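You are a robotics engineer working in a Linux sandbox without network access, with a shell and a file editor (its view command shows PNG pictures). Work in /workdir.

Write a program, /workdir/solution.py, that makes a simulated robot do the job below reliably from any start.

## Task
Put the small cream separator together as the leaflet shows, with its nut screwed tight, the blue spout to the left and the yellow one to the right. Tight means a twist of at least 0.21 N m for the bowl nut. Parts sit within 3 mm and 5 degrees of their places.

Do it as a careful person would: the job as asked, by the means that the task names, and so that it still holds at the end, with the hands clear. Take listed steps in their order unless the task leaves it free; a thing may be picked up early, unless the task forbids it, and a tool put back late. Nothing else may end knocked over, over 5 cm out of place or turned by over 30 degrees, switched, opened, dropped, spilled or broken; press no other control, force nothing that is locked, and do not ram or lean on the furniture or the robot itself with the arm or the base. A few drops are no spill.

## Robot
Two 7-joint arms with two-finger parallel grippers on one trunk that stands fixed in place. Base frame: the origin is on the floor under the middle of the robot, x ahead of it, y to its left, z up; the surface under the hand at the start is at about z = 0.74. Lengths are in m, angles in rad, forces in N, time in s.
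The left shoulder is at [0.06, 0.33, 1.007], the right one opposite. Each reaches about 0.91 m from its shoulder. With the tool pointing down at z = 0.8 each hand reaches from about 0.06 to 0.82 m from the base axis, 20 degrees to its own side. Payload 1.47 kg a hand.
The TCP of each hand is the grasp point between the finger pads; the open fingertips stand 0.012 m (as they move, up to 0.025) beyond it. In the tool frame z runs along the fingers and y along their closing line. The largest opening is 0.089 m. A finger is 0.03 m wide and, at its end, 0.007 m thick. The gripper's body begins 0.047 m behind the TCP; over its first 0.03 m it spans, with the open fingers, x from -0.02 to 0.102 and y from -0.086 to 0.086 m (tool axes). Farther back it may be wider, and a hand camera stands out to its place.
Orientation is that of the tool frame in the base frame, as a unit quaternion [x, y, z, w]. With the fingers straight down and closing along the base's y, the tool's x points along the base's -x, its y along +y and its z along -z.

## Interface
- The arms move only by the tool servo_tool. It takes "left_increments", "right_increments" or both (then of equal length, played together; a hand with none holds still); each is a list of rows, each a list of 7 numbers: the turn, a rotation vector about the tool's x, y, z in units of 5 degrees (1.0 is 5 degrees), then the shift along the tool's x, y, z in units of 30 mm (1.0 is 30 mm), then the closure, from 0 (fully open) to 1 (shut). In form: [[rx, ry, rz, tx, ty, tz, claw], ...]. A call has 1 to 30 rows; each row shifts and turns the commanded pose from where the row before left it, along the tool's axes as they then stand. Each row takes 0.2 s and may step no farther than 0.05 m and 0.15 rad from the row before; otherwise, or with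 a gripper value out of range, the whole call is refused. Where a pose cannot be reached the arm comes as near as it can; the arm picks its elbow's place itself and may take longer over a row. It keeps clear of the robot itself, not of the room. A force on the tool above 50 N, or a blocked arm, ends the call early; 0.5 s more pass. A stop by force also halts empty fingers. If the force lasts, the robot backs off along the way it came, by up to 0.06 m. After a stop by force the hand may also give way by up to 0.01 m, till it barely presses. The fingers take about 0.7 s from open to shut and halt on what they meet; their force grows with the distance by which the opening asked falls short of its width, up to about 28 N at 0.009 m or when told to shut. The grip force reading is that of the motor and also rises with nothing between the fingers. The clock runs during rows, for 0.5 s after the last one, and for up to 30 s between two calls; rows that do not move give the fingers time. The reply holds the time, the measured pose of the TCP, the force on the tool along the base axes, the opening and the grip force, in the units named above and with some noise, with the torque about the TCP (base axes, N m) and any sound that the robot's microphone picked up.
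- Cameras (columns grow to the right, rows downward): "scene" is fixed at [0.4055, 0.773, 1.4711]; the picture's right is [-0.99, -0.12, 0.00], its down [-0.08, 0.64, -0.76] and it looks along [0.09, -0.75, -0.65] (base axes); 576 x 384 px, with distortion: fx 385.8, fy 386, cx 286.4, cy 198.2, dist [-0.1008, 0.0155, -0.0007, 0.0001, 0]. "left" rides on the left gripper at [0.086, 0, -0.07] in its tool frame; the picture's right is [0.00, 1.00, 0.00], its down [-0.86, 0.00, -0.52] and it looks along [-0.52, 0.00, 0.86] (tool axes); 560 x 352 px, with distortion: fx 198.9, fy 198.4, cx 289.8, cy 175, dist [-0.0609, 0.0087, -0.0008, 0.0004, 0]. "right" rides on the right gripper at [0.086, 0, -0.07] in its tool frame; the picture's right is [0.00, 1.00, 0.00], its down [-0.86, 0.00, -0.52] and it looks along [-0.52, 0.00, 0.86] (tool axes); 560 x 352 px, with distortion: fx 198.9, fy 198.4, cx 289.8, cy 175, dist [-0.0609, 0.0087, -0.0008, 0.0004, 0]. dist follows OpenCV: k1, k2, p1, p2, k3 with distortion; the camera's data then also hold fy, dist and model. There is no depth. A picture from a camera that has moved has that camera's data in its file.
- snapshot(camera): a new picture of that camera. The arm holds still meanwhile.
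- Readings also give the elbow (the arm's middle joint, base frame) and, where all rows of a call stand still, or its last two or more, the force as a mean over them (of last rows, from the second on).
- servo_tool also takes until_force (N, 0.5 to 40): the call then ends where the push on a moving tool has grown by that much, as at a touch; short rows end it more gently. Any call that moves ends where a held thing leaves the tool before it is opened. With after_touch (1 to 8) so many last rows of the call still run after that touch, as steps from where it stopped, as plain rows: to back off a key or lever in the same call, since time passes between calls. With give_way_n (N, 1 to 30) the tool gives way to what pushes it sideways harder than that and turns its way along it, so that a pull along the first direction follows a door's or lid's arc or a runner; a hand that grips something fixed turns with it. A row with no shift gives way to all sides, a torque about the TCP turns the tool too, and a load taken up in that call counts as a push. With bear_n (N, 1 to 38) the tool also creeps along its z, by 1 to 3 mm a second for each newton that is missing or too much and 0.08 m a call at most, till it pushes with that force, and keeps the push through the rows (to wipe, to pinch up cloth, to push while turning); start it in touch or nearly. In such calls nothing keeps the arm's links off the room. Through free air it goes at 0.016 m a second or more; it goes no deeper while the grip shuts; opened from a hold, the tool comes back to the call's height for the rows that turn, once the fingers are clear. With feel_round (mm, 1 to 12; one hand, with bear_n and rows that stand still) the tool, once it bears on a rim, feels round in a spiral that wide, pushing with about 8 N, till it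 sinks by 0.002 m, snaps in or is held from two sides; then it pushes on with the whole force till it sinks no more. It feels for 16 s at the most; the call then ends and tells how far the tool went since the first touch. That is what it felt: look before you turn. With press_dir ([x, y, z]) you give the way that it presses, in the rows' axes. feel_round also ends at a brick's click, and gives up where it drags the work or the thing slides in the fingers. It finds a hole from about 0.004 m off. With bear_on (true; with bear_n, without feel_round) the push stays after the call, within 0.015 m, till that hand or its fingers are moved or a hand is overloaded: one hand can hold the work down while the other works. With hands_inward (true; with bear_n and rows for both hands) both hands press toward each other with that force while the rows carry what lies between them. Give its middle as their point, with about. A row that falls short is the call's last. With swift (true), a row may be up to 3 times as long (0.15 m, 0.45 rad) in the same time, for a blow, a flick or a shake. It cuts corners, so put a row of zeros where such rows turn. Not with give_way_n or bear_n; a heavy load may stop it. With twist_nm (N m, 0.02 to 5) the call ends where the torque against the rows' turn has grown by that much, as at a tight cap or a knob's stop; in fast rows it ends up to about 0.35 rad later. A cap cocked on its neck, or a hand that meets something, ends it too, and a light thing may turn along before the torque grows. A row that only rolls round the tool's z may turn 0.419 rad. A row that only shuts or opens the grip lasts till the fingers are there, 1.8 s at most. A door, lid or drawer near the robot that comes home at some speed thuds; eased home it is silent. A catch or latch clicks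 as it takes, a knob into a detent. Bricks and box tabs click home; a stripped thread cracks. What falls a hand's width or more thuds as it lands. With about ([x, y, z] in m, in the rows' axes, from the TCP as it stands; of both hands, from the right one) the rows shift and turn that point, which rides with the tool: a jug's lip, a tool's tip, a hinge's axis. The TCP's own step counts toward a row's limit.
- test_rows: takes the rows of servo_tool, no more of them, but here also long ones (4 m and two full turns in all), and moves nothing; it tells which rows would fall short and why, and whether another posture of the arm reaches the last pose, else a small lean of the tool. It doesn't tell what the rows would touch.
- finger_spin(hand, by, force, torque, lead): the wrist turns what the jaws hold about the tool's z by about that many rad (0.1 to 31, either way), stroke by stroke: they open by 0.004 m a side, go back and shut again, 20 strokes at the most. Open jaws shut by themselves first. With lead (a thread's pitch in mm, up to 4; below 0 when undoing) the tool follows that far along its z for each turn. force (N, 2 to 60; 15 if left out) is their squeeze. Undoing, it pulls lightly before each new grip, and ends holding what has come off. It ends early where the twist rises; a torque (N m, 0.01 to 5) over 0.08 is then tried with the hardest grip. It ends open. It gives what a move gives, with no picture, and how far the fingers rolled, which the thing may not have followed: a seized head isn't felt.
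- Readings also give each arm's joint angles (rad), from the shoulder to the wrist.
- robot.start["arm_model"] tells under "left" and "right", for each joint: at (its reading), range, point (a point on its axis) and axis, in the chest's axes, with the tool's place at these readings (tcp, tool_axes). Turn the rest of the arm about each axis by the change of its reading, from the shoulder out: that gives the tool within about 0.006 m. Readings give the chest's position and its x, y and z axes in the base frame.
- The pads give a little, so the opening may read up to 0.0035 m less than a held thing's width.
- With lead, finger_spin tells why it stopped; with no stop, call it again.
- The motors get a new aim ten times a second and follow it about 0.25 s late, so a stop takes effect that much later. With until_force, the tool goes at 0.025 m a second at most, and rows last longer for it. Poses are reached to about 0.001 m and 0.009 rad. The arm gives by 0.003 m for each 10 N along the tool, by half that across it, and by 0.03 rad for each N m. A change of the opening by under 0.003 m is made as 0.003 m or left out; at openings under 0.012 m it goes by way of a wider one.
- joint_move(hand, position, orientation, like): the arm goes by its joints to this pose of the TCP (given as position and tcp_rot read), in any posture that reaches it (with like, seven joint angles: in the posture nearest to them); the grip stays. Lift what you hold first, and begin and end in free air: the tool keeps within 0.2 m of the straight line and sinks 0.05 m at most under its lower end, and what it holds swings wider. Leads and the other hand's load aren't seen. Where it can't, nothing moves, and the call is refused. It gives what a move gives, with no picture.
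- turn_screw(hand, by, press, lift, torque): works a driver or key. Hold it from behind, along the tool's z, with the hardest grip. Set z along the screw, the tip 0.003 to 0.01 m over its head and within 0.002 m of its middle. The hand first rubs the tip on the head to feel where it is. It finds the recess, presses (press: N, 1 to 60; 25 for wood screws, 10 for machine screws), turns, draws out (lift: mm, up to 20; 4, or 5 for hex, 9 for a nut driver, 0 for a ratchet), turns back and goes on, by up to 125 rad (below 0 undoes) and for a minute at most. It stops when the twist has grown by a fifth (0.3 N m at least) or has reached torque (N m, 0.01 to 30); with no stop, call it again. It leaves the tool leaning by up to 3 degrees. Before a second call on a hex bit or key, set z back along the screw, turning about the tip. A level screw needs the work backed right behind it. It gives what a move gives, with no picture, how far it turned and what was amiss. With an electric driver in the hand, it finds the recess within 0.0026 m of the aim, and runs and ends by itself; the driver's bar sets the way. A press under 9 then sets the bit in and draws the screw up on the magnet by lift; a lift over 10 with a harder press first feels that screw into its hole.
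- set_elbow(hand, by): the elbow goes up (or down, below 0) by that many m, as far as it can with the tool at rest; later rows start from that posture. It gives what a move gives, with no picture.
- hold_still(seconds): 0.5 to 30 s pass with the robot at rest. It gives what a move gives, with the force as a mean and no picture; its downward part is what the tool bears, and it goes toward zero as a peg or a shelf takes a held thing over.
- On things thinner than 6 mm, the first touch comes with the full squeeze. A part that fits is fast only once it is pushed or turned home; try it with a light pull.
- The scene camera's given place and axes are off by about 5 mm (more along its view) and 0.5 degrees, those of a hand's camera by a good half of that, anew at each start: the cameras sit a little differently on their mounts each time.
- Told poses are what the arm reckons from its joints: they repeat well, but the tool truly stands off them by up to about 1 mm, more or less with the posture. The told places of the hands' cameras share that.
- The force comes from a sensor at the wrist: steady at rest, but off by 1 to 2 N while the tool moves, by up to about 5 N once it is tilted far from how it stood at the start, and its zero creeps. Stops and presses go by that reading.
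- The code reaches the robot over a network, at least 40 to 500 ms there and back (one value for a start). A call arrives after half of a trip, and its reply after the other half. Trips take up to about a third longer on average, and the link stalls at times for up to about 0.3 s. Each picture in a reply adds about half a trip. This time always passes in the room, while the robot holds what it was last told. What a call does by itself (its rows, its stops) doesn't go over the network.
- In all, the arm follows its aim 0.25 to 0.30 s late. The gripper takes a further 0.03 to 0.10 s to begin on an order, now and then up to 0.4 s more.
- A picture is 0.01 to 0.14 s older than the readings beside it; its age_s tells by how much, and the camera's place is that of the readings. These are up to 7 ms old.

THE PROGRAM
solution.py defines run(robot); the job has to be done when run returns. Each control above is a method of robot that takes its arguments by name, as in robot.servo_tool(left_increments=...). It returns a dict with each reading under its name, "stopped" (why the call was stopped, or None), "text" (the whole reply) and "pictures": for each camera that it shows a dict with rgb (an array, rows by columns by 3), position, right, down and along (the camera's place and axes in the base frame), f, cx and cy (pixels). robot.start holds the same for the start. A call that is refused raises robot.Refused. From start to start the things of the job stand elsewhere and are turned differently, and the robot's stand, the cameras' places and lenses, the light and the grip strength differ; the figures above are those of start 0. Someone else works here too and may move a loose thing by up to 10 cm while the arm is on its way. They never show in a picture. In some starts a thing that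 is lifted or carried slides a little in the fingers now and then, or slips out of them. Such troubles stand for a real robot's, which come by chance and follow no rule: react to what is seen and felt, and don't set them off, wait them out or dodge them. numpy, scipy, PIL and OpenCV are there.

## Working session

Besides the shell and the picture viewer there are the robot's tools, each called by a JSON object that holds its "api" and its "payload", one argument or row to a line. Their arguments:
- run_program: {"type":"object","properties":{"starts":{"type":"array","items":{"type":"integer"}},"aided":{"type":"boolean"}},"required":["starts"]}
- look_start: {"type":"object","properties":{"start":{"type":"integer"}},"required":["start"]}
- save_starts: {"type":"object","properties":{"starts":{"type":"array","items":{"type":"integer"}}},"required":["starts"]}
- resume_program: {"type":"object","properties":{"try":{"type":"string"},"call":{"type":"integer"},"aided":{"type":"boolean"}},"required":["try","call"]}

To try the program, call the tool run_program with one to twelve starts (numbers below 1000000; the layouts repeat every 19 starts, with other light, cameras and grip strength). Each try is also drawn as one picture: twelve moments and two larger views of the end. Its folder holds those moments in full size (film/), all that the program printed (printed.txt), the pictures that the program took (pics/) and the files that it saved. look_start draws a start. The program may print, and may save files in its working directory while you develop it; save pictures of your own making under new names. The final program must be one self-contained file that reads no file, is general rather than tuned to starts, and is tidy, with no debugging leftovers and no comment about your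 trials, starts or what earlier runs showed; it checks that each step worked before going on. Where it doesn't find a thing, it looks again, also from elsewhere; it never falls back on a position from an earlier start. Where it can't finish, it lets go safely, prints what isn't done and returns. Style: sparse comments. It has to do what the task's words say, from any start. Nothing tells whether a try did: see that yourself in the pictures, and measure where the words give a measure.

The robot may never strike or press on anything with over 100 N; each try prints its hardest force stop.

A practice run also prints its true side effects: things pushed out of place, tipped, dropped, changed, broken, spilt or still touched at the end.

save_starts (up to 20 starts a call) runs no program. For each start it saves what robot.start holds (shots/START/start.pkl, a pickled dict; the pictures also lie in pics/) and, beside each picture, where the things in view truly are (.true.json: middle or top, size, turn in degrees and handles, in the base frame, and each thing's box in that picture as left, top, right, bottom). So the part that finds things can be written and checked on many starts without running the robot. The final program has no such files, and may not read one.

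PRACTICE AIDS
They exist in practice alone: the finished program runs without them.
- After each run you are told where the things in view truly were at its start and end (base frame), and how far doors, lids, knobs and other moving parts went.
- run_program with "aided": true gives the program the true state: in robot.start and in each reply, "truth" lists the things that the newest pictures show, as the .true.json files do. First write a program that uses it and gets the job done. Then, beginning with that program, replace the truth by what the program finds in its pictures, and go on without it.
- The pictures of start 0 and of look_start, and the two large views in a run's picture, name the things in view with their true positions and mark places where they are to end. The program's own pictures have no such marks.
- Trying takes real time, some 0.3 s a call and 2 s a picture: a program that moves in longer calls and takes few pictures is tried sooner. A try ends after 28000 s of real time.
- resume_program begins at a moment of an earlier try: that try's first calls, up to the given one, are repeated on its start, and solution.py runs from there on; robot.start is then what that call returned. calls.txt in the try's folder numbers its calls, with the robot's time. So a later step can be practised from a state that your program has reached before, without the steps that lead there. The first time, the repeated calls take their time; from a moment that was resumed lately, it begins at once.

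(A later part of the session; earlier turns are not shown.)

View /tmp/o.png

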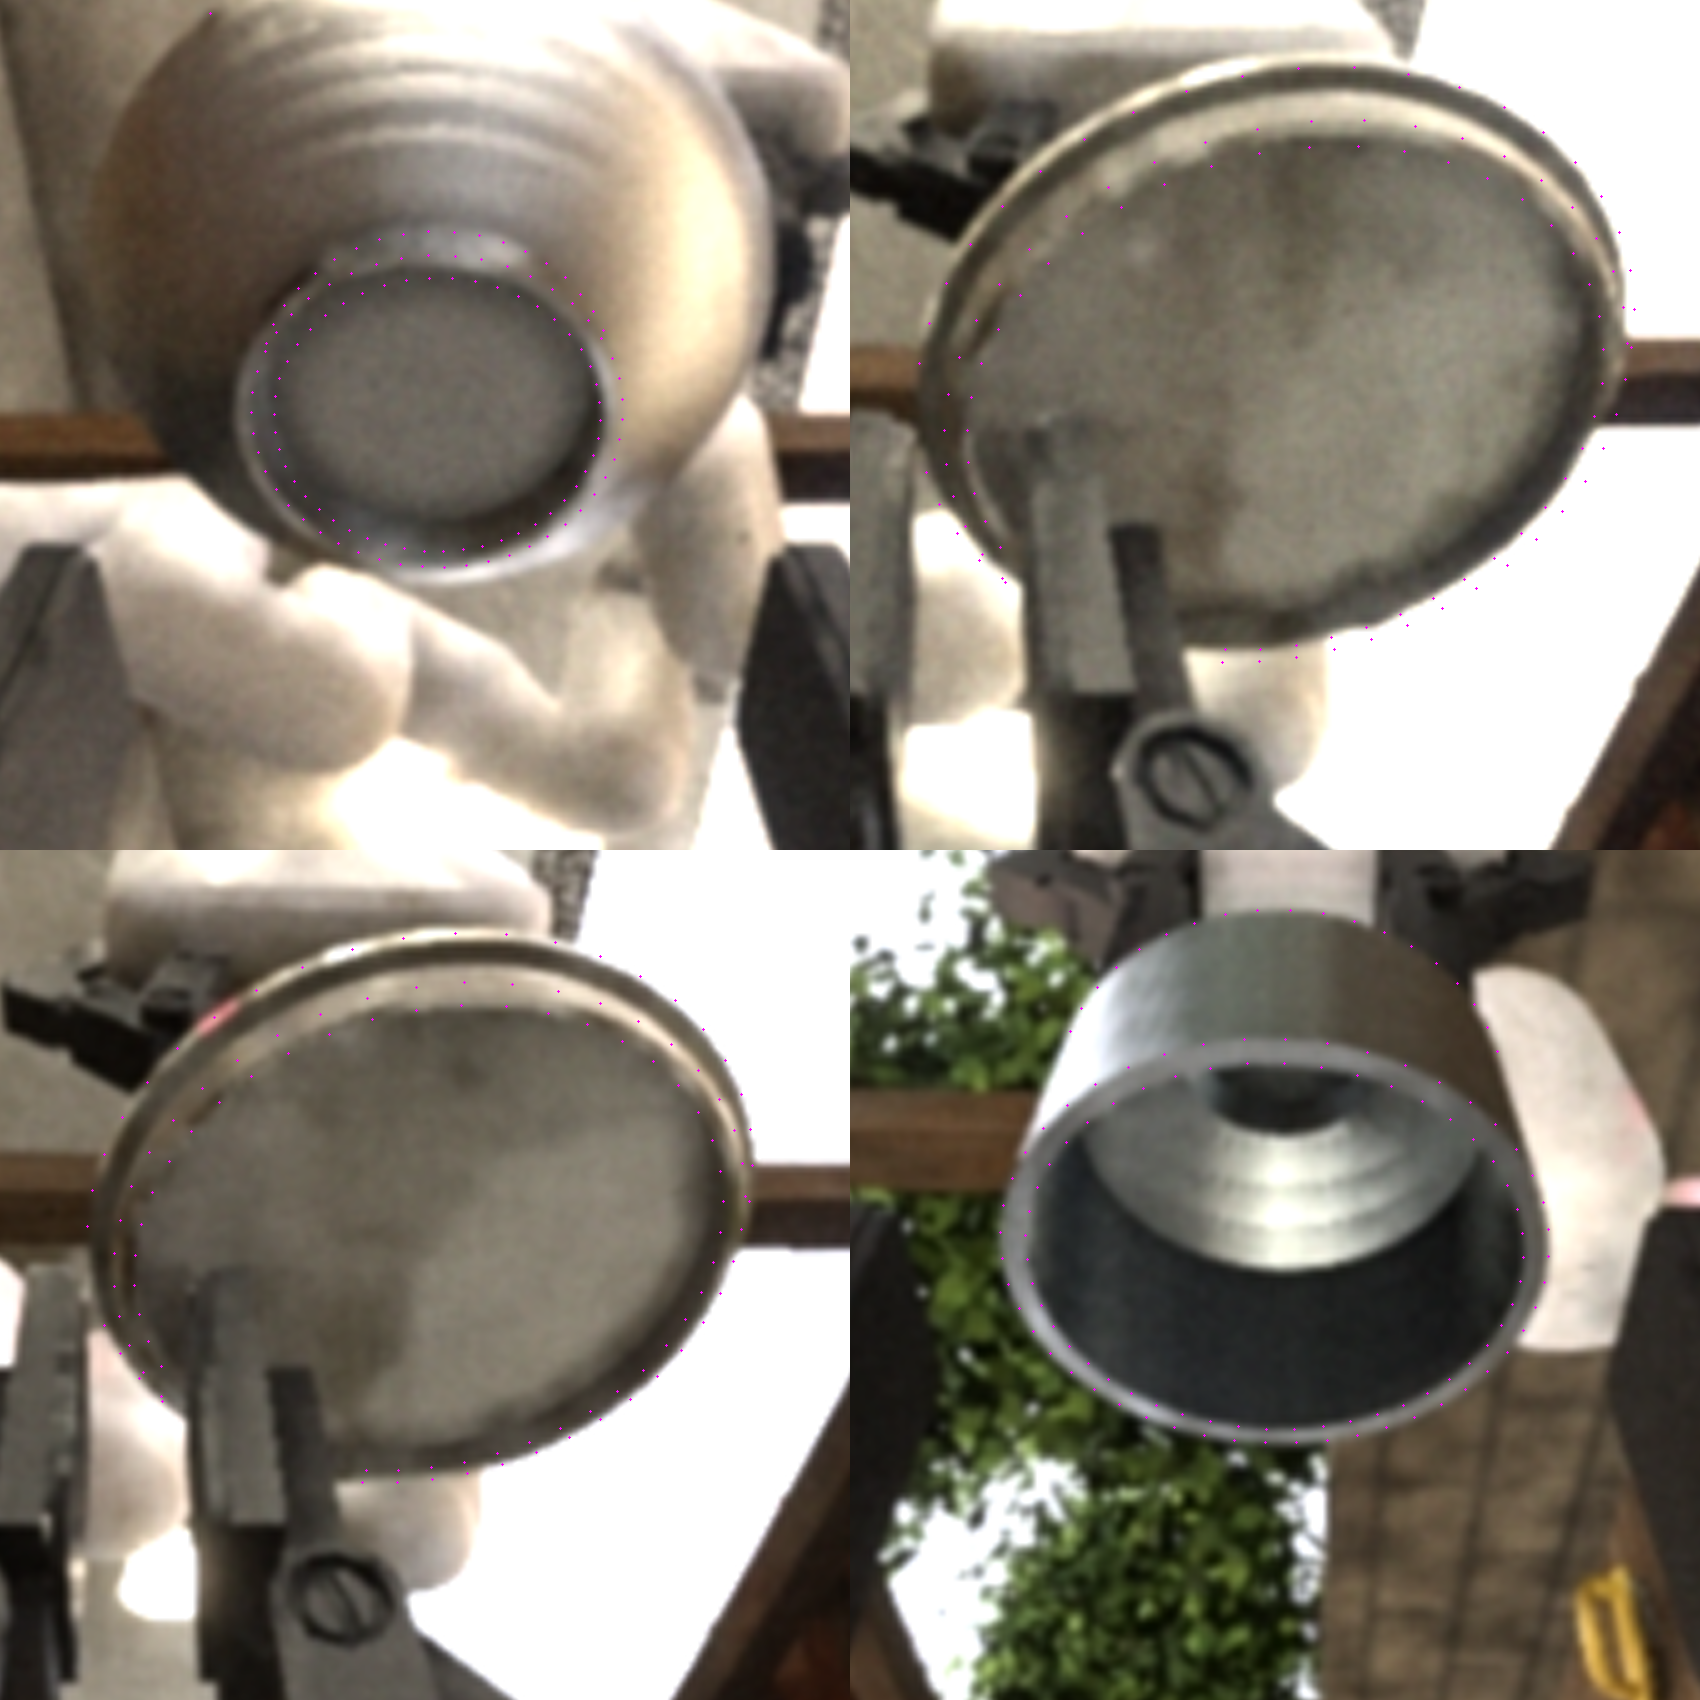

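{"api": "run_program", "payload": {
  "starts": [1,2],
  "aided": true
}}

```text
start 1: the program ran to its end; ended at 169 s after 69 calls; force stops 0; side effects: cs tank is still touched; picture: runs/024_start1/film.png
truly, at the start (base frame, m): disc carrier middle [0.371, 0.095, 0.763], turned 4.0 degrees; cone disc middle [0.406, 0.373, 0.776], turned -79.0 degrees; cone disc middle [0.421, 0.29, 0.776], turned -79.0 degrees; cone disc middle [0.437, 0.206, 0.776], turned -79.0 degrees; cone disc middle [0.489, 0.389, 0.776], turned -79.0 degrees; cone disc middle [0.505, 0.305, 0.776], turned -79.0 degrees; necked disc middle [0.521, 0.222, 0.783], turned -79.0 degrees; bowl hood middle [0.645, 0.117, 0.771], turned 180.0 degrees; milk spout middle [0.612, -0.118, 0.754], turned 154.0 degrees; cream spout middle [0.38, -0.172, 0.754], turned 116.0 degrees; float chamber middle [0.402, -0.477, 0.763], turned 114.0 degrees; milk float middle [0.317, 0.222, 0.753], turned -145.0 degrees; milk tank middle [0.567, -0.294, 0.772], turned 8.0 degrees; bowl nut middle [0.295, 0.071, 0.746], turned 148.0 degrees; drying board middle [0.463, 0.298, 0.764], turned -79.0 degrees; small separator crank middle [0.565, 0.0, 0.771], turned to 0.0 degrees (shut 0.0, open 360.0)
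truly, at the end (base frame, m): disc carrier middle [0.371, 0.095, 0.763], turned 4.0 degrees; cone disc middle [0.406, 0.373, 0.776], turned -79.0 degrees; cone disc middle [0.421, 0.29, 0.776], turned -79.0 degrees; cone disc middle [0.437, 0.206, 0.776], turned -79.0 degrees; cone disc middle [0.489, 0.389, 0.776], turned -79.0 degrees; cone disc middle [0.505, 0.305, 0.776], turned -79.0 degrees; necked disc middle [0.521, 0.222, 0.783], turned -79.0 degrees; bowl hood middle [0.645, 0.117, 0.771], turned 180.0 degrees; milk spout middle [0.612, -0.118, 0.754], turned 154.0 degrees; cream spout middle [0.38, -0.172, 0.754], turned 116.0 degrees; float chamber middle [0.402, -0.477, 0.763], turned 114.0 degrees; milk float middle [0.317, 0.222, 0.753], turned -145.0 degrees; milk tank middle [0.399, 0.17, 1.117], turned 3.0 degrees; bowl nut middle [0.295, 0.071, 0.746], turned 148.0 degrees; drying board middle [0.463, 0.298, 0.764], turned -79.0 degrees
truly, parts that move: small separator crank turns from 0 (shut) to 360 (open) degrees: 0 at the start, 0 to 0 on the way, 0 at the end
handling of the above exception, another exception occurred:

Traceback (most recent call last):
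  File "solution.py", line 1391, in run
    try: real_run(Logged(robot))
         ~~~~~~~~^^^^^^^^^^^^^^^
  File "solution.py", line 1411, in real_run
    note('TROUBLE', t); job.empty_hands()
                        ~~~~~~~~~~~~~~~^^
  File "solution.py", line 1321, in empty_hands
    self.set_aside(arm)
    ~~~~~~~~~~~~~~^^^^^
  File "solution.py", line 1173, in set_aside
    raise LookupError(f'there is no room to put the {arm.held.name} down')
LookupError: there is no room to put the tank down

troubles ['69 TROUBLE there is no room to put the tank down', '69 Traceback (most recent call last):\n  File "solution.py", line 1408, in real_run\n    job']

start 2: the program ran to its end; ended at 183 s after 89 calls; force stops 0; side effects: cs cream on the floor; picture: runs/024_start2/film.png
truly, at the start (base frame, m): disc carrier middle [0.822, 0.414, 0.763], turned 52.0 degrees; cone disc middle [0.612, 0.47, 0.776], turned -85.0 degrees; cone disc middle [0.62, 0.385, 0.776], turned -85.0 degrees; cone disc middle [0.628, 0.301, 0.776], turned -85.0 degrees; cone disc middle [0.697, 0.478, 0.776], turned -85.0 degrees; cone disc middle [0.704, 0.393, 0.776], turned -85.0 degrees; necked disc middle [0.712, 0.309, 0.783], turned -85.0 degrees; bowl hood middle [0.458, 0.479, 0.771], turned 24.0 degrees; milk spout middle [0.762, -0.032, 0.754], turned 138.0 degrees; cream spout middle [0.54, 0.003, 0.754], turned -53.0 degrees; float chamber middle [0.498, -0.209, 0.763], turned -79.0 degrees; milk float middle [0.481, 0.214, 0.753], turned -76.0 degrees; milk tank middle [0.693, -0.279, 0.772], turned -148.0 degrees; bowl nut middle [0.53, 0.289, 0.746], turned -49.0 degrees
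truly, at the end (base frame, m): disc carrier middle [0.822, 0.414, 0.763], turned 52.0 degrees; cone disc middle [0.612, 0.47, 0.776], turned -85.0 degrees; cone disc middle [0.62, 0.385, 0.776], turned -85.0 degrees; cone disc middle [0.628, 0.301, 0.776], turned -85.0 degrees; cone disc middle [0.697, 0.478, 0.776], turned -85.0 degrees; cone disc middle [0.704, 0.393, 0.776], turned -85.0 degrees; necked disc middle [0.712, 0.309, 0.783], turned -85.0 degrees; bowl hood middle [0.458, 0.479, 0.771], turned 24.0 degrees; milk spout middle [0.762, -0.032, 0.754], turned 138.0 degrees; cream spout middle [0.061, 0.545, 0.014], turned 168.0 degrees; float chamber middle [0.498, -0.209, 0.763], turned -79.0 degrees; milk tank middle [0.641, -0.255, 0.772], turned -148.0 degrees; bowl nut middle [0.53, 0.289, 0.746], turned -49.0 degrees
truly, parts that move: small separator crank turns from 0 (shut) to 360 (open) degrees: 0 at the start, 0 to 0 on the way, 0 at the end
troubles ['45 TROUBLE the tank has been moved', '72 TROUBLE the yellow spout slipped out of the fingers']
```

```bash
cd /workdir; ls; wc -l src/*.py; cat build.sh; cat src/a.py
```

```text
__pycache__
build.sh
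dev
pics
runs
shots
solution.py
src
src_bak1
src_bak2
src_bak3
start0
v
  200 src/a.py
  271 src/b.py
  184 src/c.py
  186 src/d.py
  514 src/e.py
   43 src/z.py
 1398 total
#!/bin/bash
cd /workdir
if [ "$1" = final ]; then cat src/[a-e].py | grep -v '# DEV$' > solution.py; else cat src/[a-e].py src/z.py > solution.py; fi
python -m py_compile solution.py && wc -l solution.py
"""Assemble the small cream separator: find, pick, seat and check each part in the leaflet's order."""
from collections import Counter
from dataclasses import dataclass, replace
from functools import cache
from itertools import product

import cv2
import numpy as np
from scipy.optimize import least_squares
from scipy.spatial.transform import Rotation

MM = 0.001
TABLE = 0.74
UP = np.array([0.0, 0.0, 1.0])
PEG_SEAT = 0.0275
TUBE_RADIUS = 0.008
FULL_OPENING = 0.0889
MEETING = np.array([0.4, 0.0, 1.16])
CAMERA_PLACE = np.array([0.0862, 0.0, -0.0698])
CAMERA_AXES = Rotation.from_matrix(np.array([[0, 1, 0], [-0.8557, 0, -0.5174], [-0.5174, 0, 0.8557]]).T).as_matrix()
WOOD = np.array([135.0, 108.0, 82.0])


def turn(vector):
    return Rotation.from_rotvec(vector).as_matrix()


def wrap(angle):
    return (angle + np.pi) % (2 * np.pi) - np.pi


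def heading(angle):
    return np.stack([np.cos(angle), np.sin(angle), 0 * angle], -1)


def norm(vectors):
    return np.linalg.norm(vectors, axis=-1)


class Shape:
    """A body of revolution, given in mm as (radius, height over its foot).

    rings: the circles it is spotted by; edges: further circles for fitting; face: circles that show its colour.
    bright_rim: its circles bound a thin bright band, the inner one being given by a negative radius.
    under: the same for its underside, if it can lie upside down.
    """

    def __init__(self, colour, outline, rings, face, edges=(), bright_rim=False, under=None):
        self.bright_rim = bright_rim
        self.colour, self.spread = np.array(COLOURS[colour])
        self.outline, self.rings, self.face = np.array(outline) * MM, np.array(rings) * MM, np.array(face) * MM
        self.edges = np.array([*rings, *edges]) * MM
        self.radius, self.height = self.outline.max(0)
        self.under = under and Shape(colour, outline, **under)


# Mean and spread of log(R/G), log(B/G) and log brightness, all taken against the table's wood.
COLOURS = {
    'wood': [(0, 0, 0), (0.05, 0.07, 0.35)],
    'red': [(0.65, 0.12, -0.6), (0.25, 0.15, 0.6)],
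    'grey': [(-0.14, 0.15, -0.66), (0.08, 0.09, 0.3)],
    'steel': [(-0.16, 0.18, 0.4), (0.08, 0.09, 0.55)],
    'copper': [(0.3, -0.3, -0.1), (0.14, 0.17, 0.6)],
    'brass': [(0.03, -0.45, 0.1), (0.12, 0.25, 0.7)],
    'blue': [(-0.65, 0.68, -0.4), (0.32, 0.24, 0.7)],
    'yellow': [(0.06, -1.0, -0.1), (0.13, 0.5, 0.7)],
    'white': [(-0.15, 0.15, 0.7), (0.07, 0.08, 0.3)],
    'green': [(-0.64, -0.27, 0.0), (0.2, 0.16, 0.5)],
}
SPOUT = dict(outline=[(26.5, 23), (42, 5), (42, 0), (45, 0), (45, 6), (49, 6), (49, 28), (45.7, 28), (45, 7), (26.5, 24.8)],
             rings=[(49.1, 28.2), (45.7, 28.2), (26.5, 24.8)], face=[(31, 21), (38, 15), (47, 28)], edges=[(48.9, 6)],
             under=dict(rings=[(45, 0), (42, 0), (26.5, 23.5)], face=[(31, 18), (37, 11)], edges=[(49, 6), (49, 28)]))
SHAPES = {
    'separator': Shape('red', [(0, 166), (5, 166), (5, 92), (34, 92), (34, 97.5), (37.3, 97.5), (37.3, 85), (45.8, 85),
                               (45.8, 122), (50, 122), (50, 80), (30, 60), (30, 0)],
                       rings=[(50, 122.1), (45.75, 122), (37.3, 97.4)], face=[(47.5, 122), (45.5, 116)], edges=[(5, 166.5)]),
    'carrier': Shape('grey', [(6, 0), (27.7, 0), (27.7, 2), (15.2, 15.5), (9.6, 15.5), (9.6, 43), (8.6, 46), (6, 46)],
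                     rings=[(27.7, 0.7)], face=[(12, 16), (18, 13), (23, 7)], edges=[(15.15, 15.5), (8.6, 46), (6.1, 46)]),
    'disc': Shape('steel', [(27.6, 0), (27.6, 2.5), (15, 16.8), (10.3, 16.8), (10.3, 14), (13, 14)],
                  rings=[(27.6, 2.5), (15, 16.8), (10.3, 16.8)], face=[(13, 16.8), (18, 13), (23, 7)]),
    'necked disc': Shape('copper', [(27.5, 0), (27.5, 2.3), (15, 16.8), (13.6, 16.8), (13.6, 31), (10.3, 31), (10.3, 14)],
                         rings=[(27.5, 2.3), (13.6, 31), (10.25, 31)], face=[(12, 31), (18, 13), (23, 7)]),
    'hood': Shape('steel', [(33, 0), (33, 33), (19, 50), (19, 62), (6.3, 62), (6.3, 48), (16, 48), (31, 30)],
                  rings=[(19.1, 62), (6.3, 62), (33, 32.9)], face=[(10, 62), (15, 62), (26, 40)],
                  edges=[(33, 0), (18.9, 50.2)],
                  under=dict(rings=[(33, 0), (30, 0)], face=[(25, 38), (31.5, 0)], edges=[(33, 33)])),
    'nut': Shape('brass', [(6, 0), (14.7, 0), (14.7, 13), (6, 13)],
                 rings=[(14.8, 13), (5.9, 13.1)], face=[(9, 13), (12, 13)], edges=[(14.6, 0.1)]),
    'blue spout': Shape('blue', **SPOUT),
    'yellow spout': Shape('yellow', **SPOUT),
    'chamber': Shape('white', [(45, 0), (45, 6), (49, 6), (49, 8.7), (25.5, 18), (25.5, 44), (24.7, 46), (22.8, 46),
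                               (22.8, 18), (0, 18), (0, 6), (42, 6), (42, 0)],
                     rings=[(49.25, 8.7), (24.7, 46.4)], face=[(32, 15), (38, 13), (44, 10)],
                     under=dict(rings=[(45, 0), (42, 0), (49.1, 6)], face=[(10, 6), (25, 6), (35, 6)])),
    'float': Shape('green', [(0, 0), (20.6, 0), (20.6, 7.6), (6, 7.6), (6, 25.7), (0, 25.7)],
                   rings=[(20.6, 7.6)], face=[(3, 26), (11, 8), (17, 8)], edges=[(20.6, 0.9), (6, 25.7)]),
    'tank': Shape('steel', [(0, 0), (29, 0), (29, 10), (52, 12), (66, 40), (66, 64), (64, 64), (64, 40), (50, 15), (0, 13)],
                  rings=[(66, 64)], face=[(20, 14), (35, 14), (50, 20)], edges=[(-64.3, 64)], bright_rim=True,
                  under=dict(rings=[(29, 0), (26, 0), (66.2, 64)], face=[(12, 0), (40, 11), (55, 18)])),
}


@dataclass(eq=False)
class Thing:
    """A part with the place of its foot's middle, and its axes: z up, x along a spout's tube."""
    name: str
    foot: np.ndarray
    axes: np.ndarray

    @property
    def shape(self):
        return SHAPES[self.name]

    @property
    def bearing(self):
        return np.arctan2(self.axes[1, 0], self.axes[0, 0])

    @property
    def height(self):
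        return self.foot[2] - TABLE

    @property
    def lean(self):
        return np.arccos(np.clip(self.axes[2, 2], -1, 1))

    @property
    def inverted(self):
        return self.axes[2, 2] < 0

    @property
    def slant(self):
        """The least turn that takes the vertical along the part's axis."""
        return Rotation.align_vectors(self.axes[:, 2] * np.sign(self.axes[2, 2]), UP)[0].as_matrix()

    @property
    def span(self):
        """The heights of its lowest and its highest point over the table."""
        r, z = self.shape.outline.T
        middle, half = self.height + z * self.axes[2, 2], r * np.sin(self.lean)
        return (middle - half).min(), (middle + half).max()

    @property
    def stacked(self):
        return self.span[0] > 0.06

    def side_to(self, eye):
        return self.shape.under if self.shape.under and (eye - self.foot) @ self.axes[:, 2] < 0 else self.shape

    def points(self, local):
        return self.foot + local @ self.axes.T

    def moved(self, change):
        return replace(self, foot=self.foot + change[:3], axes=turn(change[3:]) @ self.axes)

    def seen_from(self, place, axes):
        return replace(self, foot=(self.foot - place) @ axes, axes=axes.T @ self.axes)

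    def carried_by(self, place, axes):
        return replace(self, foot=place + axes @ self.foot, axes=axes @ self.axes)

    def hides(self, points, eye):
        """Which lines from the points to the eye cut one of the cones that make up the body."""
        start = (points - self.foot) @ self.axes
        ray = (eye - points) @ self.axes
        length = norm(ray)
        ray = ray / length[:, None]
        (r0, z0), (r1, z1) = self.shape.outline.T[:, :, None], np.roll(self.shape.outline, -1, 0).T[:, :, None]
        rise = np.where(abs(z1 - z0) < 1e-5, 1e-5, z1 - z0)
        slope = (r1 - r0) / rise
        u, v = r0 + slope * (start[:, 2] - z0), slope * ray[:, 2]
        a = (ray[:, :2] ** 2).sum(1) - v * v
        b = (start[:, :2] * ray[:, :2]).sum(1) - u * v
        square = b * b - a * ((start[:, :2] ** 2).sum(1) - u * u)
        t = (np.array([-1, 1])[:, None, None] * np.sqrt(np.maximum(square, 0)) - b) / (a + 1e-15)
        along = (start[:, 2] + t * ray[:, 2] - z0) / rise
        return ((square > 0) & (along >= 0) & (along <= 1) & (t > 3 * MM) & (t < length)).any((0, 1))


def standing(name, x, y, height=0.0, bearing=0.0, inverted=False):
    sign = -1 if inverted else 1
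    return Thing(name, np.array([x, y, TABLE + height + inverted * SHAPES[name].height]), turn(bearing * UP) * [1, sign, sign])


def fingertip(opening):
    """How far the fingertips stand beyond the TCP."""
    return np.interp(opening, [0, 0.018, 0.036, 0.058, 0.075, 0.089], [0.0247, 0.0253, 0.0246, 0.0216, 0.0172, 0.0123])


def hand_boxes(opening):
    """The fingers, their links and the body as (low, high) corners in the tool frame."""
    y, z = opening / 2, fingertip(opening)
    side = np.array([[[-0.0155, y, z - 0.018], [0.0155, y + 0.007, z]],
                     [[-0.0155, y, z - 0.041], [0.0155, y + 0.012, z - 0.018]],
                     [[-0.0155, y, z - 0.054], [0.0155, y + 0.019, z - 0.041]],
                     [[-0.018, 0.8 * y, -0.06], [0.018, y + 0.028, z - 0.054]],
                     [[-0.018, 0.5 * y, -0.08], [0.018, y + 0.042, z - 0.063]]])
    body = np.array([[[-0.038, -0.06, -0.16], [0.038, 0.06, -0.050]]])
    return np.concatenate([side, np.sort(side * [1, -1, 1], axis=1), body])
```

```bash
cd /workdir; cat src/b.py
```

```text
# ---------------------------------------------------------------- seeing

def tones(rgb):
    log = np.log(np.maximum(rgb, 0) / WOOD.astype(np.float32) + 0.03)
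    return np.stack([log[..., 0] - log[..., 1], log[..., 2] - log[..., 1], log.mean(-1)], -1)


def likeness(tone, colour, spread):
    return np.exp(-0.5 * (((tone - colour) / spread) ** 2).sum(-1) / 1.5).astype(np.float32)


def edge_field(image):
    """Per pixel, the doubled angle of the colour gradient, as a vector whose length saturates at 1."""
    gx, gy = cv2.Sobel(image, cv2.CV_32F, 1, 0) / 8, cv2.Sobel(image, cv2.CV_32F, 0, 1) / 8
    xx, yy, xy = (gx * gx).sum(-1), (gy * gy).sum(-1), (gx * gy).sum(-1)
    return np.dstack([xx - yy, 2 * xy]) / (xx + yy + 60)[..., None]


def circles(rings, count):
    """Points on the (radius, height) circles, and the tangents there."""
    angle = np.linspace(0, 2 * np.pi, count, endpoint=False)
    points = rings[:, :1, None] * heading(angle) + rings[:, 1:, None] * UP
    return points.reshape(-1, 3), np.tile(heading(angle + np.pi / 2), (len(rings), 1))


class View:
    """One picture of a hand camera, with the tool's pose when it was taken."""

    def __init__(self, picture, place, axes, opening, mount):
        self.lens, self.tool, self.opening = picture, (place, axes), opening
        self.image = cv2.GaussianBlur(picture['rgb'].astype(np.float32), (0, 0), 0.6)
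        self.size = np.array(self.image.shape[1::-1])
        self.set_mount(mount)
        self.balance()
        self.tone, self.field = tones(self.image), edge_field(self.image)

    def set_mount(self, mount):
        place, axes = self.tool
        self.place = place + axes @ (CAMERA_PLACE + CAMERA_AXES @ mount[:3])
        self.axes = axes @ CAMERA_AXES @ turn(mount[3:])

    def balance(self):
        """Scale the colours so that the table's wood looks the same in every picture."""
        points = np.mgrid[0.4:0.76:0.012, -0.5:0.55:0.012, TABLE:1].reshape(3, -1).T
        points = points[self.visible(points, [])]
        if len(points) > 50:
            rgb = self.sample(self.project(points))
            wooden = likeness(tones(rgb), 0, np.array([0.08, 0.1, 0.5])) > 0.4
            if wooden.sum() > 50:
                self.image *= (WOOD / np.median(rgb[wooden], 0)).astype(np.float32)

    def project(self, points):
        seen = (points - self.place) @ self.axes
        depth = np.maximum(seen[..., 2], 0.01)
        x, y = np.clip(seen[..., 0] / depth, -2, 2), np.clip(seen[..., 1] / depth, -2, 2)
        k1, k2, p1, p2, k3 = self.lens['dist']
        r2 = x * x + y * y
        scale = 1 + r2 * (k1 + r2 * (k2 + r2 * k3))
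        return np.stack([self.lens['f'] * (x * scale + 2 * p1 * x * y + p2 * (r2 + 2 * x * x)) + self.lens['cx'],
                         self.lens['fy'] * (y * scale + p1 * (r2 + 2 * y * y) + 2 * p2 * x * y) + self.lens['cy']], -1)

    def sample(self, pixels, image=None, smooth=cv2.INTER_LINEAR):
        image, count = self.image if image is None else image, pixels.size // 2
        grid = np.zeros((count // 1024 + 1, 1024, 2), np.float32)
        grid.reshape(-1, 2)[:count] = pixels.reshape(-1, 2)
        values = cv2.remap(image, grid, None, smooth, borderMode=cv2.BORDER_REPLICATE)
        return values.reshape(-1, image.shape[2])[:count].reshape(pixels.shape[:-1] + image.shape[2:])

    def visible(self, points, things, margin=MM):
        """Which points are in the picture and hidden neither by the hand nor by the things."""
        pixels = self.project(points)
        seen = ((pixels > 3) & (pixels < self.size - 4)).all(-1)
        place, axes = self.tool
        eye = (self.place - place) @ axes
        rate = 1 / ((points - place) @ axes - eye + 1e-12)
        for low, high in hand_boxes(self.opening):
            a, b = (low - margin - eye) * rate, (high + margin - eye) * rate
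            enter, leave = np.minimum(a, b).max(-1), np.maximum(a, b).min(-1)
            seen &= (enter > leave) | (enter > 1) | (leave < 0)
        for thing in things:
            seen[seen] = ~thing.hides(points[seen], self.place)
        return seen

    def contour(self, thing, others, count=48):
        """The thing's circles as far as they are in sight, in its own frame."""
        points, tangents = circles(thing.side_to(self.place).edges, count)
        seen = self.visible(thing.points(points), [thing, *others])
        return points[seen], tangents[seen]

    def across(self, thing, points, tangents):
        """Pixels of the thing's points, and the unit normals of its contour there."""
        pixels = self.project(thing.points(points))
        step = self.project(thing.points(points + 1e-4 * tangents)) - pixels
        return pixels, step[:, ::-1] * [1, -1] / (norm(step)[:, None] + 1e-12)

    def edge_match(self, thing, others, changes=np.zeros((1, 6))):
        """For each small change of the thing's pose, how well each point of its contour lies on an edge."""
        points, tangents = self.contour(thing, others)
        nx, ny = self.across(thing, points, tangents)[1].T
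        moved = thing.foot + changes[:, None, :3] + points @ (turn(changes[:, 3:]) @ thing.axes).transpose(0, 2, 1)
        return (self.sample(self.project(moved), self.field) * np.c_[nx * nx - ny * ny, 2 * nx * ny]).sum(-1)

    def colour_match(self, shape, points):
        return likeness(self.sample(self.project(points), self.tone), shape.colour, shape.spread)

    def nearest_edges(self, pixels, normal, reach, rising):
        """The edge that lies nearest along each normal, and whether there is one; if asked, only dark to bright."""
        offsets = np.arange(-reach - 1, reach + 1.01, 0.5)
        line = pixels[:, None] + offsets[:, None] * normal[:, None]
        profile = sum(self.sample(line + k * normal[:, None, ::-1] * [1, -1], smooth=cv2.INTER_CUBIC) for k in (-1, 0, 1))
        change = (profile[:, 2:] - profile[:, :-2]) / 3
        slope = norm(np.maximum(change, 0) if rising else change)
        before, here, after = slope[:, :-2], slope[:, 1:-1], slope[:, 2:]
        merit = (here >= before) * (here > after) * (here > 4) * np.sqrt(here) * np.exp(-(offsets[2:-2] / reach) ** 2)
        best = np.arange(len(pixels)), merit.argmax(1)
        fraction = 0.25 * (before - after)[best] / ((before - 2 * here + after)[best] - 1e-9)
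        return pixels + (offsets[2:-2][best[1]] + np.clip(fraction, -0.5, 0.5))[:, None] * normal, merit[best] > 0

    def spot(self, thing, half, count):
        """The likeliest places of a standing part near where it is thought to be, by sliding its circles over level planes."""
        shape, step, up = thing.side_to(self.place), 1.5 * MM, thing.axes[:, 2]
        size = int((half + shape.radius) / step)
        grid = np.dstack([*np.mgrid[-size:size + 1, -size:size + 1][::-1] * step, np.zeros((2 * size + 1,) * 2)])
        grid += thing.foot
        span = int(shape.radius / step) + 2
        dy, dx = np.mgrid[-span:span + 1, -span:span + 1]
        double, distance = 2 * np.arctan2(dy, dx), np.hypot(dx, dy)

        def slide(plane, radius, weight=1):
            ring = np.exp(-(distance - radius / step) ** 2)
            return cv2.filter2D(plane, -1, (ring * weight / ring.sum()).astype(np.float32))

        edges, colour = 0, 0
        for radius, z in shape.rings:
            field = edge_field(self.sample(self.project(grid + z * up)))
            edges += slide(field[..., 0], radius, np.cos(double)) + slide(field[..., 1], radius, np.sin(double))
        for radius, z in shape.face:
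            colour += slide(self.colour_match(shape, grid + z * up), radius)
        score = edges / len(shape.rings) * (0.25 + colour / len(shape.face))
        peaks = np.argwhere((score == cv2.dilate(score, np.ones((15, 15)))) & (score > 0.08))
        peaks = peaks[np.argsort(-score[tuple(peaks.T)])[:count]]
        return [replace(thing, foot=grid[i, j]) for i, j in peaks]


def rate(thing, views, others=()):
    """How well the pictures show the thing there: near 0 for nothing, towards 1 for a clear sight."""
    edges, colours = [], []
    for view in views:
        face = thing.points(circles(thing.side_to(view.place).face, 24)[0])
        edges.append(view.edge_match(thing, others)[0])
        colours.append(view.colour_match(thing.shape, face[view.visible(face, [thing, *others])]))
    edges, colours = np.concatenate(edges), np.concatenate(colours)
    return edges.sum() / (len(edges) + 12) * (0.2 + 0.8 * colours.sum() / (len(colours) + 6))


def fit(things, freedom, views, others=(), mount=None, reaches=(3, 2, 1.5)):
    """Move the things till their circles lie on the pictures' edges.

    freedom holds, for each thing, the directions (six numbers: shift and turn) in which it may move, each as long
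    as is plausible. A given mount of the camera is corrected along with them, in place.
    """
    freedom = [np.reshape(f, (-1, 6)) for f in freedom] + [np.diag([4 * MM] * 3 + [0.007] * 3)[:0 if mount is None else 6]]
    splits = np.cumsum([len(f) for f in freedom])

    def posed(values):
        *changes, correction = [v @ f for v, f in zip(np.split(values, splits), freedom)]
        if mount is not None:
            mount[:] = correction
            for view in views:
                view.set_mount(mount)
        return [thing.moved(change) for thing, change in zip(things, changes)]

    def misfit(values):
        now = posed(values)
        return np.concatenate([values] + [((view.project(now[k].points(points)) - target) * normal).sum(1) / 0.5
                                          for view, k, points, target, normal in pairs])

    values = np.r_[np.zeros(splits[-2]), [] if mount is None else mount / freedom[-1].diagonal()]
    for reach in reaches:
        now, pairs = posed(values), []
        for view in views:
            for k, thing in enumerate(now):
                points, tangents = view.contour(thing, [*now[:k], *now[k + 1:], *others])
                if len(points):
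                    pixels, normal = view.across(thing, points, tangents)
                    target, found = view.nearest_edges(pixels, normal, reach, thing.side_to(view.place).bright_rim)
                    pairs.append((view, k, points[found], target[found], normal[found]))
        values = least_squares(misfit, values, loss='cauchy', f_scale=max(0.7, reach / 3), max_nfev=12).x
    return posed(values)


def shifts(x, y, z):
    return np.diag([x, y, z, 0, 0, 0])[:3] * MM


def lattice(*axes):
    """All sums of one multiple of each direction, given as (direction, multiples)."""
    directions, multiples = zip(*axes)
    return np.stack(np.meshgrid(*multiples), -1).reshape(-1, len(axes)) @ np.array(directions)


def track(thing, changes, freedom, views, others=()):
    """The thing's pose in the pictures and its rating, by fitting from the few changes that suit it best."""
    penalty = 5 * norm(changes[:, :3]) + 0.3 * norm(changes[:, 3:])
    matches = np.hstack([view.edge_match(thing, others, changes) for view in views])
    best = np.argsort(matches.sum(1) / (matches.shape[1] + 1) - penalty)[-4:]
    found = [fit([thing.moved(change)], [freedom], views, others)[0] for change in changes[best]]
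    ratings = np.array([rate(seen, views, others) for seen in found])
    k = np.argmax(ratings - 0.7 * penalty[best])
    return found[k], ratings[k]


def aim_tube(spout, views, others, span=np.pi):
    """The spout turned so that its x lies along the tube, or None where no tube is in sight."""
    angles = np.arange(-span, span, 0.005)
    along = heading(angles) @ spout.axes.T
    axis = spout.points(15 * MM * UP) + np.linspace(56, 96, 9)[:, None, None] * MM * along
    coloured = edges = seen = 0
    for view in views:
        visible = view.visible(axis, [spout, *others], margin=6 * MM)
        side = np.cross(along, axis - view.place)
        side *= TUBE_RADIUS / norm(side)[..., None]
        for k in -1, 1:
            pixels = view.project(axis + k * side)
            dx, dy = np.moveaxis(view.project(axis + k * side + 1e-4 * along) - pixels, -1, 0)
            edge = (view.sample(pixels, view.field) * np.dstack([dy * dy - dx * dx, -2 * dx * dy])).sum(-1) / (dx * dx + dy * dy + 1e-12)
            edges += (visible * edge).sum(0)
            tone = view.sample(view.project(axis + 0.5 * k * side), view.tone)
            painted = likeness(tone, spout.shape.colour, spout.shape.spread) > np.maximum(0.2, likeness(tone, *COLOURS['wood']))
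            coloured += (visible * painted).sum(0)
        seen += 2 * visible.sum(0)
    score = np.maximum(edges, 0) * coloured / (seen + 4) ** 2
    best = np.argmax(score)
    if score[best] < 0.25:
        return None
    weights = np.maximum(score - 0.6 * score[best], 0) * (abs(wrap(angles - angles[best])) < 0.1)
    x, y, _ = weights @ heading(angles)
    return replace(spout, axes=spout.axes @ turn(np.arctan2(y, x) * UP))


def overlaps(thing, others):
    return any(norm(thing.foot[:2] - other.foot[:2]) < 0.8 * (thing.shape.radius + other.shape.radius) for other in others)


def candidates(name, views, others, centre=None, half=0.33, inverted=False):
    """Sightings of a standing part as (rating, thing), around centre or else under each camera."""
    found = []
    for view, height in product(views, (PEG_SEAT, 0) if 'disc' in name else (0,)):
        guess = standing(name, *(view.place if centre is None else centre)[:2], height, inverted=inverted)
        for thing in view.spot(guess, half, 7 if name == 'disc' else 3):
            if not overlaps(thing, others) and all(norm(thing.foot - known.foot) > 4 * MM for known in found):
                found.append(thing)
    found = [fit([thing], [shifts(4, 4, 0)], views, others)[0] for thing in found if rate(thing, views, others) > 0.08]
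    return sorted(((rate(thing, views, others), thing) for thing in found), key=lambda pair: -pair[0])


def calibrate(separator, views, mount):
    """Correct the camera's mount so that all views agree on the separator, and return where that stands."""
    rows, places = [], []
    for view in views:
        for thing in view.spot(separator, 0.04, 1):
            thing = fit([thing], [shifts(5, 5, 5)], [view], reaches=(5, 3, 2))[0]
            if rate(thing, [view]) > 0.25 and norm((thing.foot - view.place)[:2]) < 0.2:
                rows.append(np.c_[np.eye(3)[:, :2], -view.axes])
                places.append(thing.foot - TABLE * UP)
    if len(rows) < 3:
        return None
    x, y, *shift = np.linalg.lstsq(np.vstack(rows), np.concatenate(places), rcond=None)[0]
    mount[:3] += shift
    return fit([standing('separator', x, y)], [shifts(9, 9, 0)], views, mount=mount, reaches=(5, 3, 2, 1.5, 1.5))[0]
```

```bash
cd /workdir; cat src/c.py
```

```text
# ---------------------------------------------------------------- moving

class Trouble(Exception):
    """A step went wrong in a way that is worth another try."""


def pointing(yaw, tilt=0.0):
    """Tool axes with the camera towards yaw and the fingertips leaning that way by tilt."""
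    return turn(yaw * UP) @ turn([0, -tilt, 0]) @ np.diag([1.0, -1.0, -1.0])


def yaw_of(axes):
    return np.arctan2(axes[0, 1], -axes[1, 1])


class Arm:
    REACH = 0.636

    def __init__(self, robot, side):
        self.robot, self.side = robot, side
        self.sign = 1 if side == 'left' else -1
        self.shoulder = np.add(robot.start['chest position'], robot.start['arm_model'][side]['point'][0])
        self.mount = np.zeros(6)
        self.read(robot.start)
        self.aim = self.pose
        self.claw = max(0.0, 1 - self.opening / FULL_OPENING)
        self.grasp = self.held = None
        self.parked = False

    def read(self, reply):
        self.reply = reply
        self.place = np.array(reply[f'{self.side}_position'])
        self.axes = Rotation.from_quat(reply[f'{self.side}_tcp_rot']).as_matrix()
        self.opening = reply[f'{self.side}_grip_width']

    @property
    def pose(self):
        return self.place, self.axes

    @property
    def load(self):
        return self.held.carried_by(*self.pose)

    def holding(self, thing):
        """The tool's pose at which the held part stands as the thing does."""
        axes = thing.axes @ self.held.axes.T
        return thing.foot - axes @ self.held.foot, axes

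    def azimuth(self, place):
        return np.arctan2(*(place - self.shoulder)[1::-1])

    def roll(self, place, axes):
        """The wrist's turn from the middle of its range, where the camera faces away from the shoulder."""
        return wrap(yaw_of(axes) - self.azimuth(place))

    def stretch(self, place, axes):
        """The distance from the shoulder to the wrist."""
        wrist = place - 0.2468 * axes[:, 2] - self.shoulder
        along = wrist @ axes[:, 2]
        return np.hypot(along, norm(wrist - along * axes[:, 2]) - 0.076)

    def within_reach(self, place, axes):
        while self.stretch(place, axes) > self.REACH + 4 * MM and norm((place - self.shoulder)[:2]) > 0.3:
            place = place - 2 * MM * heading(self.azimuth(place))
        return place, axes

    def move(self, *poses, step=0.04, **guard):
        """Go through the poses in straight lines. Tells whether a guard ended the move."""
        rows, (place, axes) = [], self.aim
        for goal, goal_axes in poses:
            rotation = Rotation.from_matrix(axes.T @ goal_axes).as_rotvec()
            count = max(1, int(np.ceil(max(norm(goal - place) / step, norm(rotation) / 0.13))))
            for _ in range(count):
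                shift = axes.T @ (goal - place) / count
                rows.append([*map(float, rotation / count / np.radians(5)), *map(float, shift / 0.03), self.claw])
                axes = axes @ turn(rotation / count)
            place = goal
        self.aim, self.parked = (place, axes), False
        for first in range(0, len(rows), 30):
            self.read(self.robot.servo_tool(**{f'{self.side}_increments': rows[first:first + 30]}, **guard))
            stopped, short = self.reply['stopped'], 'out of reach' in self.reply['text']
            if stopped or short or 'bear_n' in guard:
                self.aim = self.pose
            if self.grasp and self.opening < self.grasp.width / 3:
                self.grasp = None
                raise Trouble(f'the {self.held.name} slipped out of the fingers')
            if stopped and guard:
                return True
            if stopped or short and norm(self.place - place) > 5 * MM:
                raise Trouble(f'the {self.side} arm did not get there: {stopped or "out of reach"}')
        # The robot's own aim creeps away from the sum of the rows.
        self.aim = (self.aim[0] + self.place) / 2, Rotation.from_matrix([self.aim[1], self.axes]).mean().as_matrix()
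        return False

    def route(self, place, axes):
        """Poses on the way to this one, within reach and without turning the wrist through its stop."""
        start, start_axes = self.aim
        joint = self.sign * self.reply[f'{self.side}_joint angles'][6]
        first = self.azimuth(start) + joint + wrap(self.roll(start, start_axes) - joint)
        last = self.azimuth(place) + self.roll(place, axes)
        lean, end_lean = turn(-first * UP) @ start_axes, turn(-last * UP) @ axes
        change = Rotation.from_matrix(lean.T @ end_lean).as_rotvec()
        count = int(max(norm(place - start) / 0.036, (abs(last - first) + norm(change)) / 0.125)) + 1
        return [self.within_reach(start + t * (place - start), turn((first + t * (last - first)) * UP) @ lean @ turn(t * change))
                for t in np.linspace(0, 1, count + 1)[1:]]

    def travel(self, place, axes, level, feeling=False):
        """Go up to the level, across and down to the pose; if feeling, tells whether something was touched going down."""
        start, start_axes = self.aim
        if start[2] < level - 2 * MM:
            self.move(*self.route(np.r_[start[:2], level], start_axes))
        over = np.r_[place[:2], max(level, place[2])]
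        down = [self.within_reach(over + t * (place - over), axes) for t in np.linspace(0, 1, int(norm(place - over) / 0.03) + 2)[1:]]
        self.move(*self.route(over, axes), *([] if feeling else down))
        return feeling and self.move(*down, step=5 * MM, until_force=4)

    def rise(self, by, step=0.02, **guard):
        return self.move((self.aim[0] + by * UP, self.aim[1]), step=step, **guard)

    def lower(self, place, axes, gently=6 * MM):
        """Go down to the pose, the last part slowly. Tells whether something was touched."""
        start = self.aim[0]
        way = norm(place - start)
        left = np.r_[np.arange(0, gently, 1.5 * MM), np.arange(gently, way, 3.5 * MM)]
        return self.move(*((place + (start - place) * rest / way, axes) for rest in left[left < way][::-1]), until_force=3.5)

    def centre(self, point, over):
        """Bring a point that rides with the tool exactly over a place; the hop takes up the joints' slack."""
        for _ in range(3):
            error = (over - self.place - self.axes @ point) * [1, 1, 0]
            if norm(error) < 0.45 * MM:
                break
            place, axes = self.aim[0] + 0.8 * error, self.aim[1]
            self.move((place + 3 * MM * UP, axes), (place, axes), (place, axes))

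    def set_opening(self, opening):
        self.claw = float(np.clip(1 - opening / FULL_OPENING, 0, 1))
        self.move(self.aim)

    def wring(self, torque):
        """Grip, turn clockwise in small steps up to this torque or till the fingers slip, and tell the most that was reached."""
        zero, opening, most = self.reply[f'{self.side}_ft_torque'][2], self.opening, 0
        self.set_opening(0)
        for _ in range(14):
            self.move((self.aim[0], turn(-0.045 * UP) @ self.aim[1]))
            most = max(most, self.reply[f'{self.side}_ft_torque'][2] - zero)
            if most >= torque:
                break
        self.set_opening(opening)
        return most

    def look(self):
        self.read(self.robot.hold_still(seconds=0.5))
        picture = self.robot.snapshot(camera=self.side)['pictures'][self.side]
        return View(picture, *self.pose, self.opening, self.mount)

    def look_twice(self):
        """Pictures from here and from farther back, which together tell heights."""
        first, (place, axes) = self.look(), self.aim
        self.move(self.within_reach(place - 0.06 * heading(yaw_of(axes)), axes))
        return [first, self.look()]

    def let_go(self):
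        grasp, self.grasp = self.grasp, None
        self.set_opening(self.opening + grasp.release)

    def face_inward(self):
        """Stand beside the meeting place with the fingers towards the other hand."""
        place = MEETING + [0, self.sign * 0.17, 0]
        self.travel(place, pointing(0), place[2])
        self.move((place, turn([-self.sign * np.pi / 2, 0, 0]) @ pointing(0)))

    def face_down(self):
        (place, axes), beside = self.aim, MEETING + [0, self.sign * 0.17, 0]
        if axes[2, 2] > -0.9 and norm(place - beside) < 0.25:
            self.move((place - 0.04 * axes[:, 2], axes), (beside, axes), (beside, pointing(0)))

    def park(self):
        if not self.parked:
            place = np.array([0.26, self.sign * 0.48, 1.08])
            self.travel(place, pointing(0), max(1.06, self.aim[0][2]))
            self.parked = True
```

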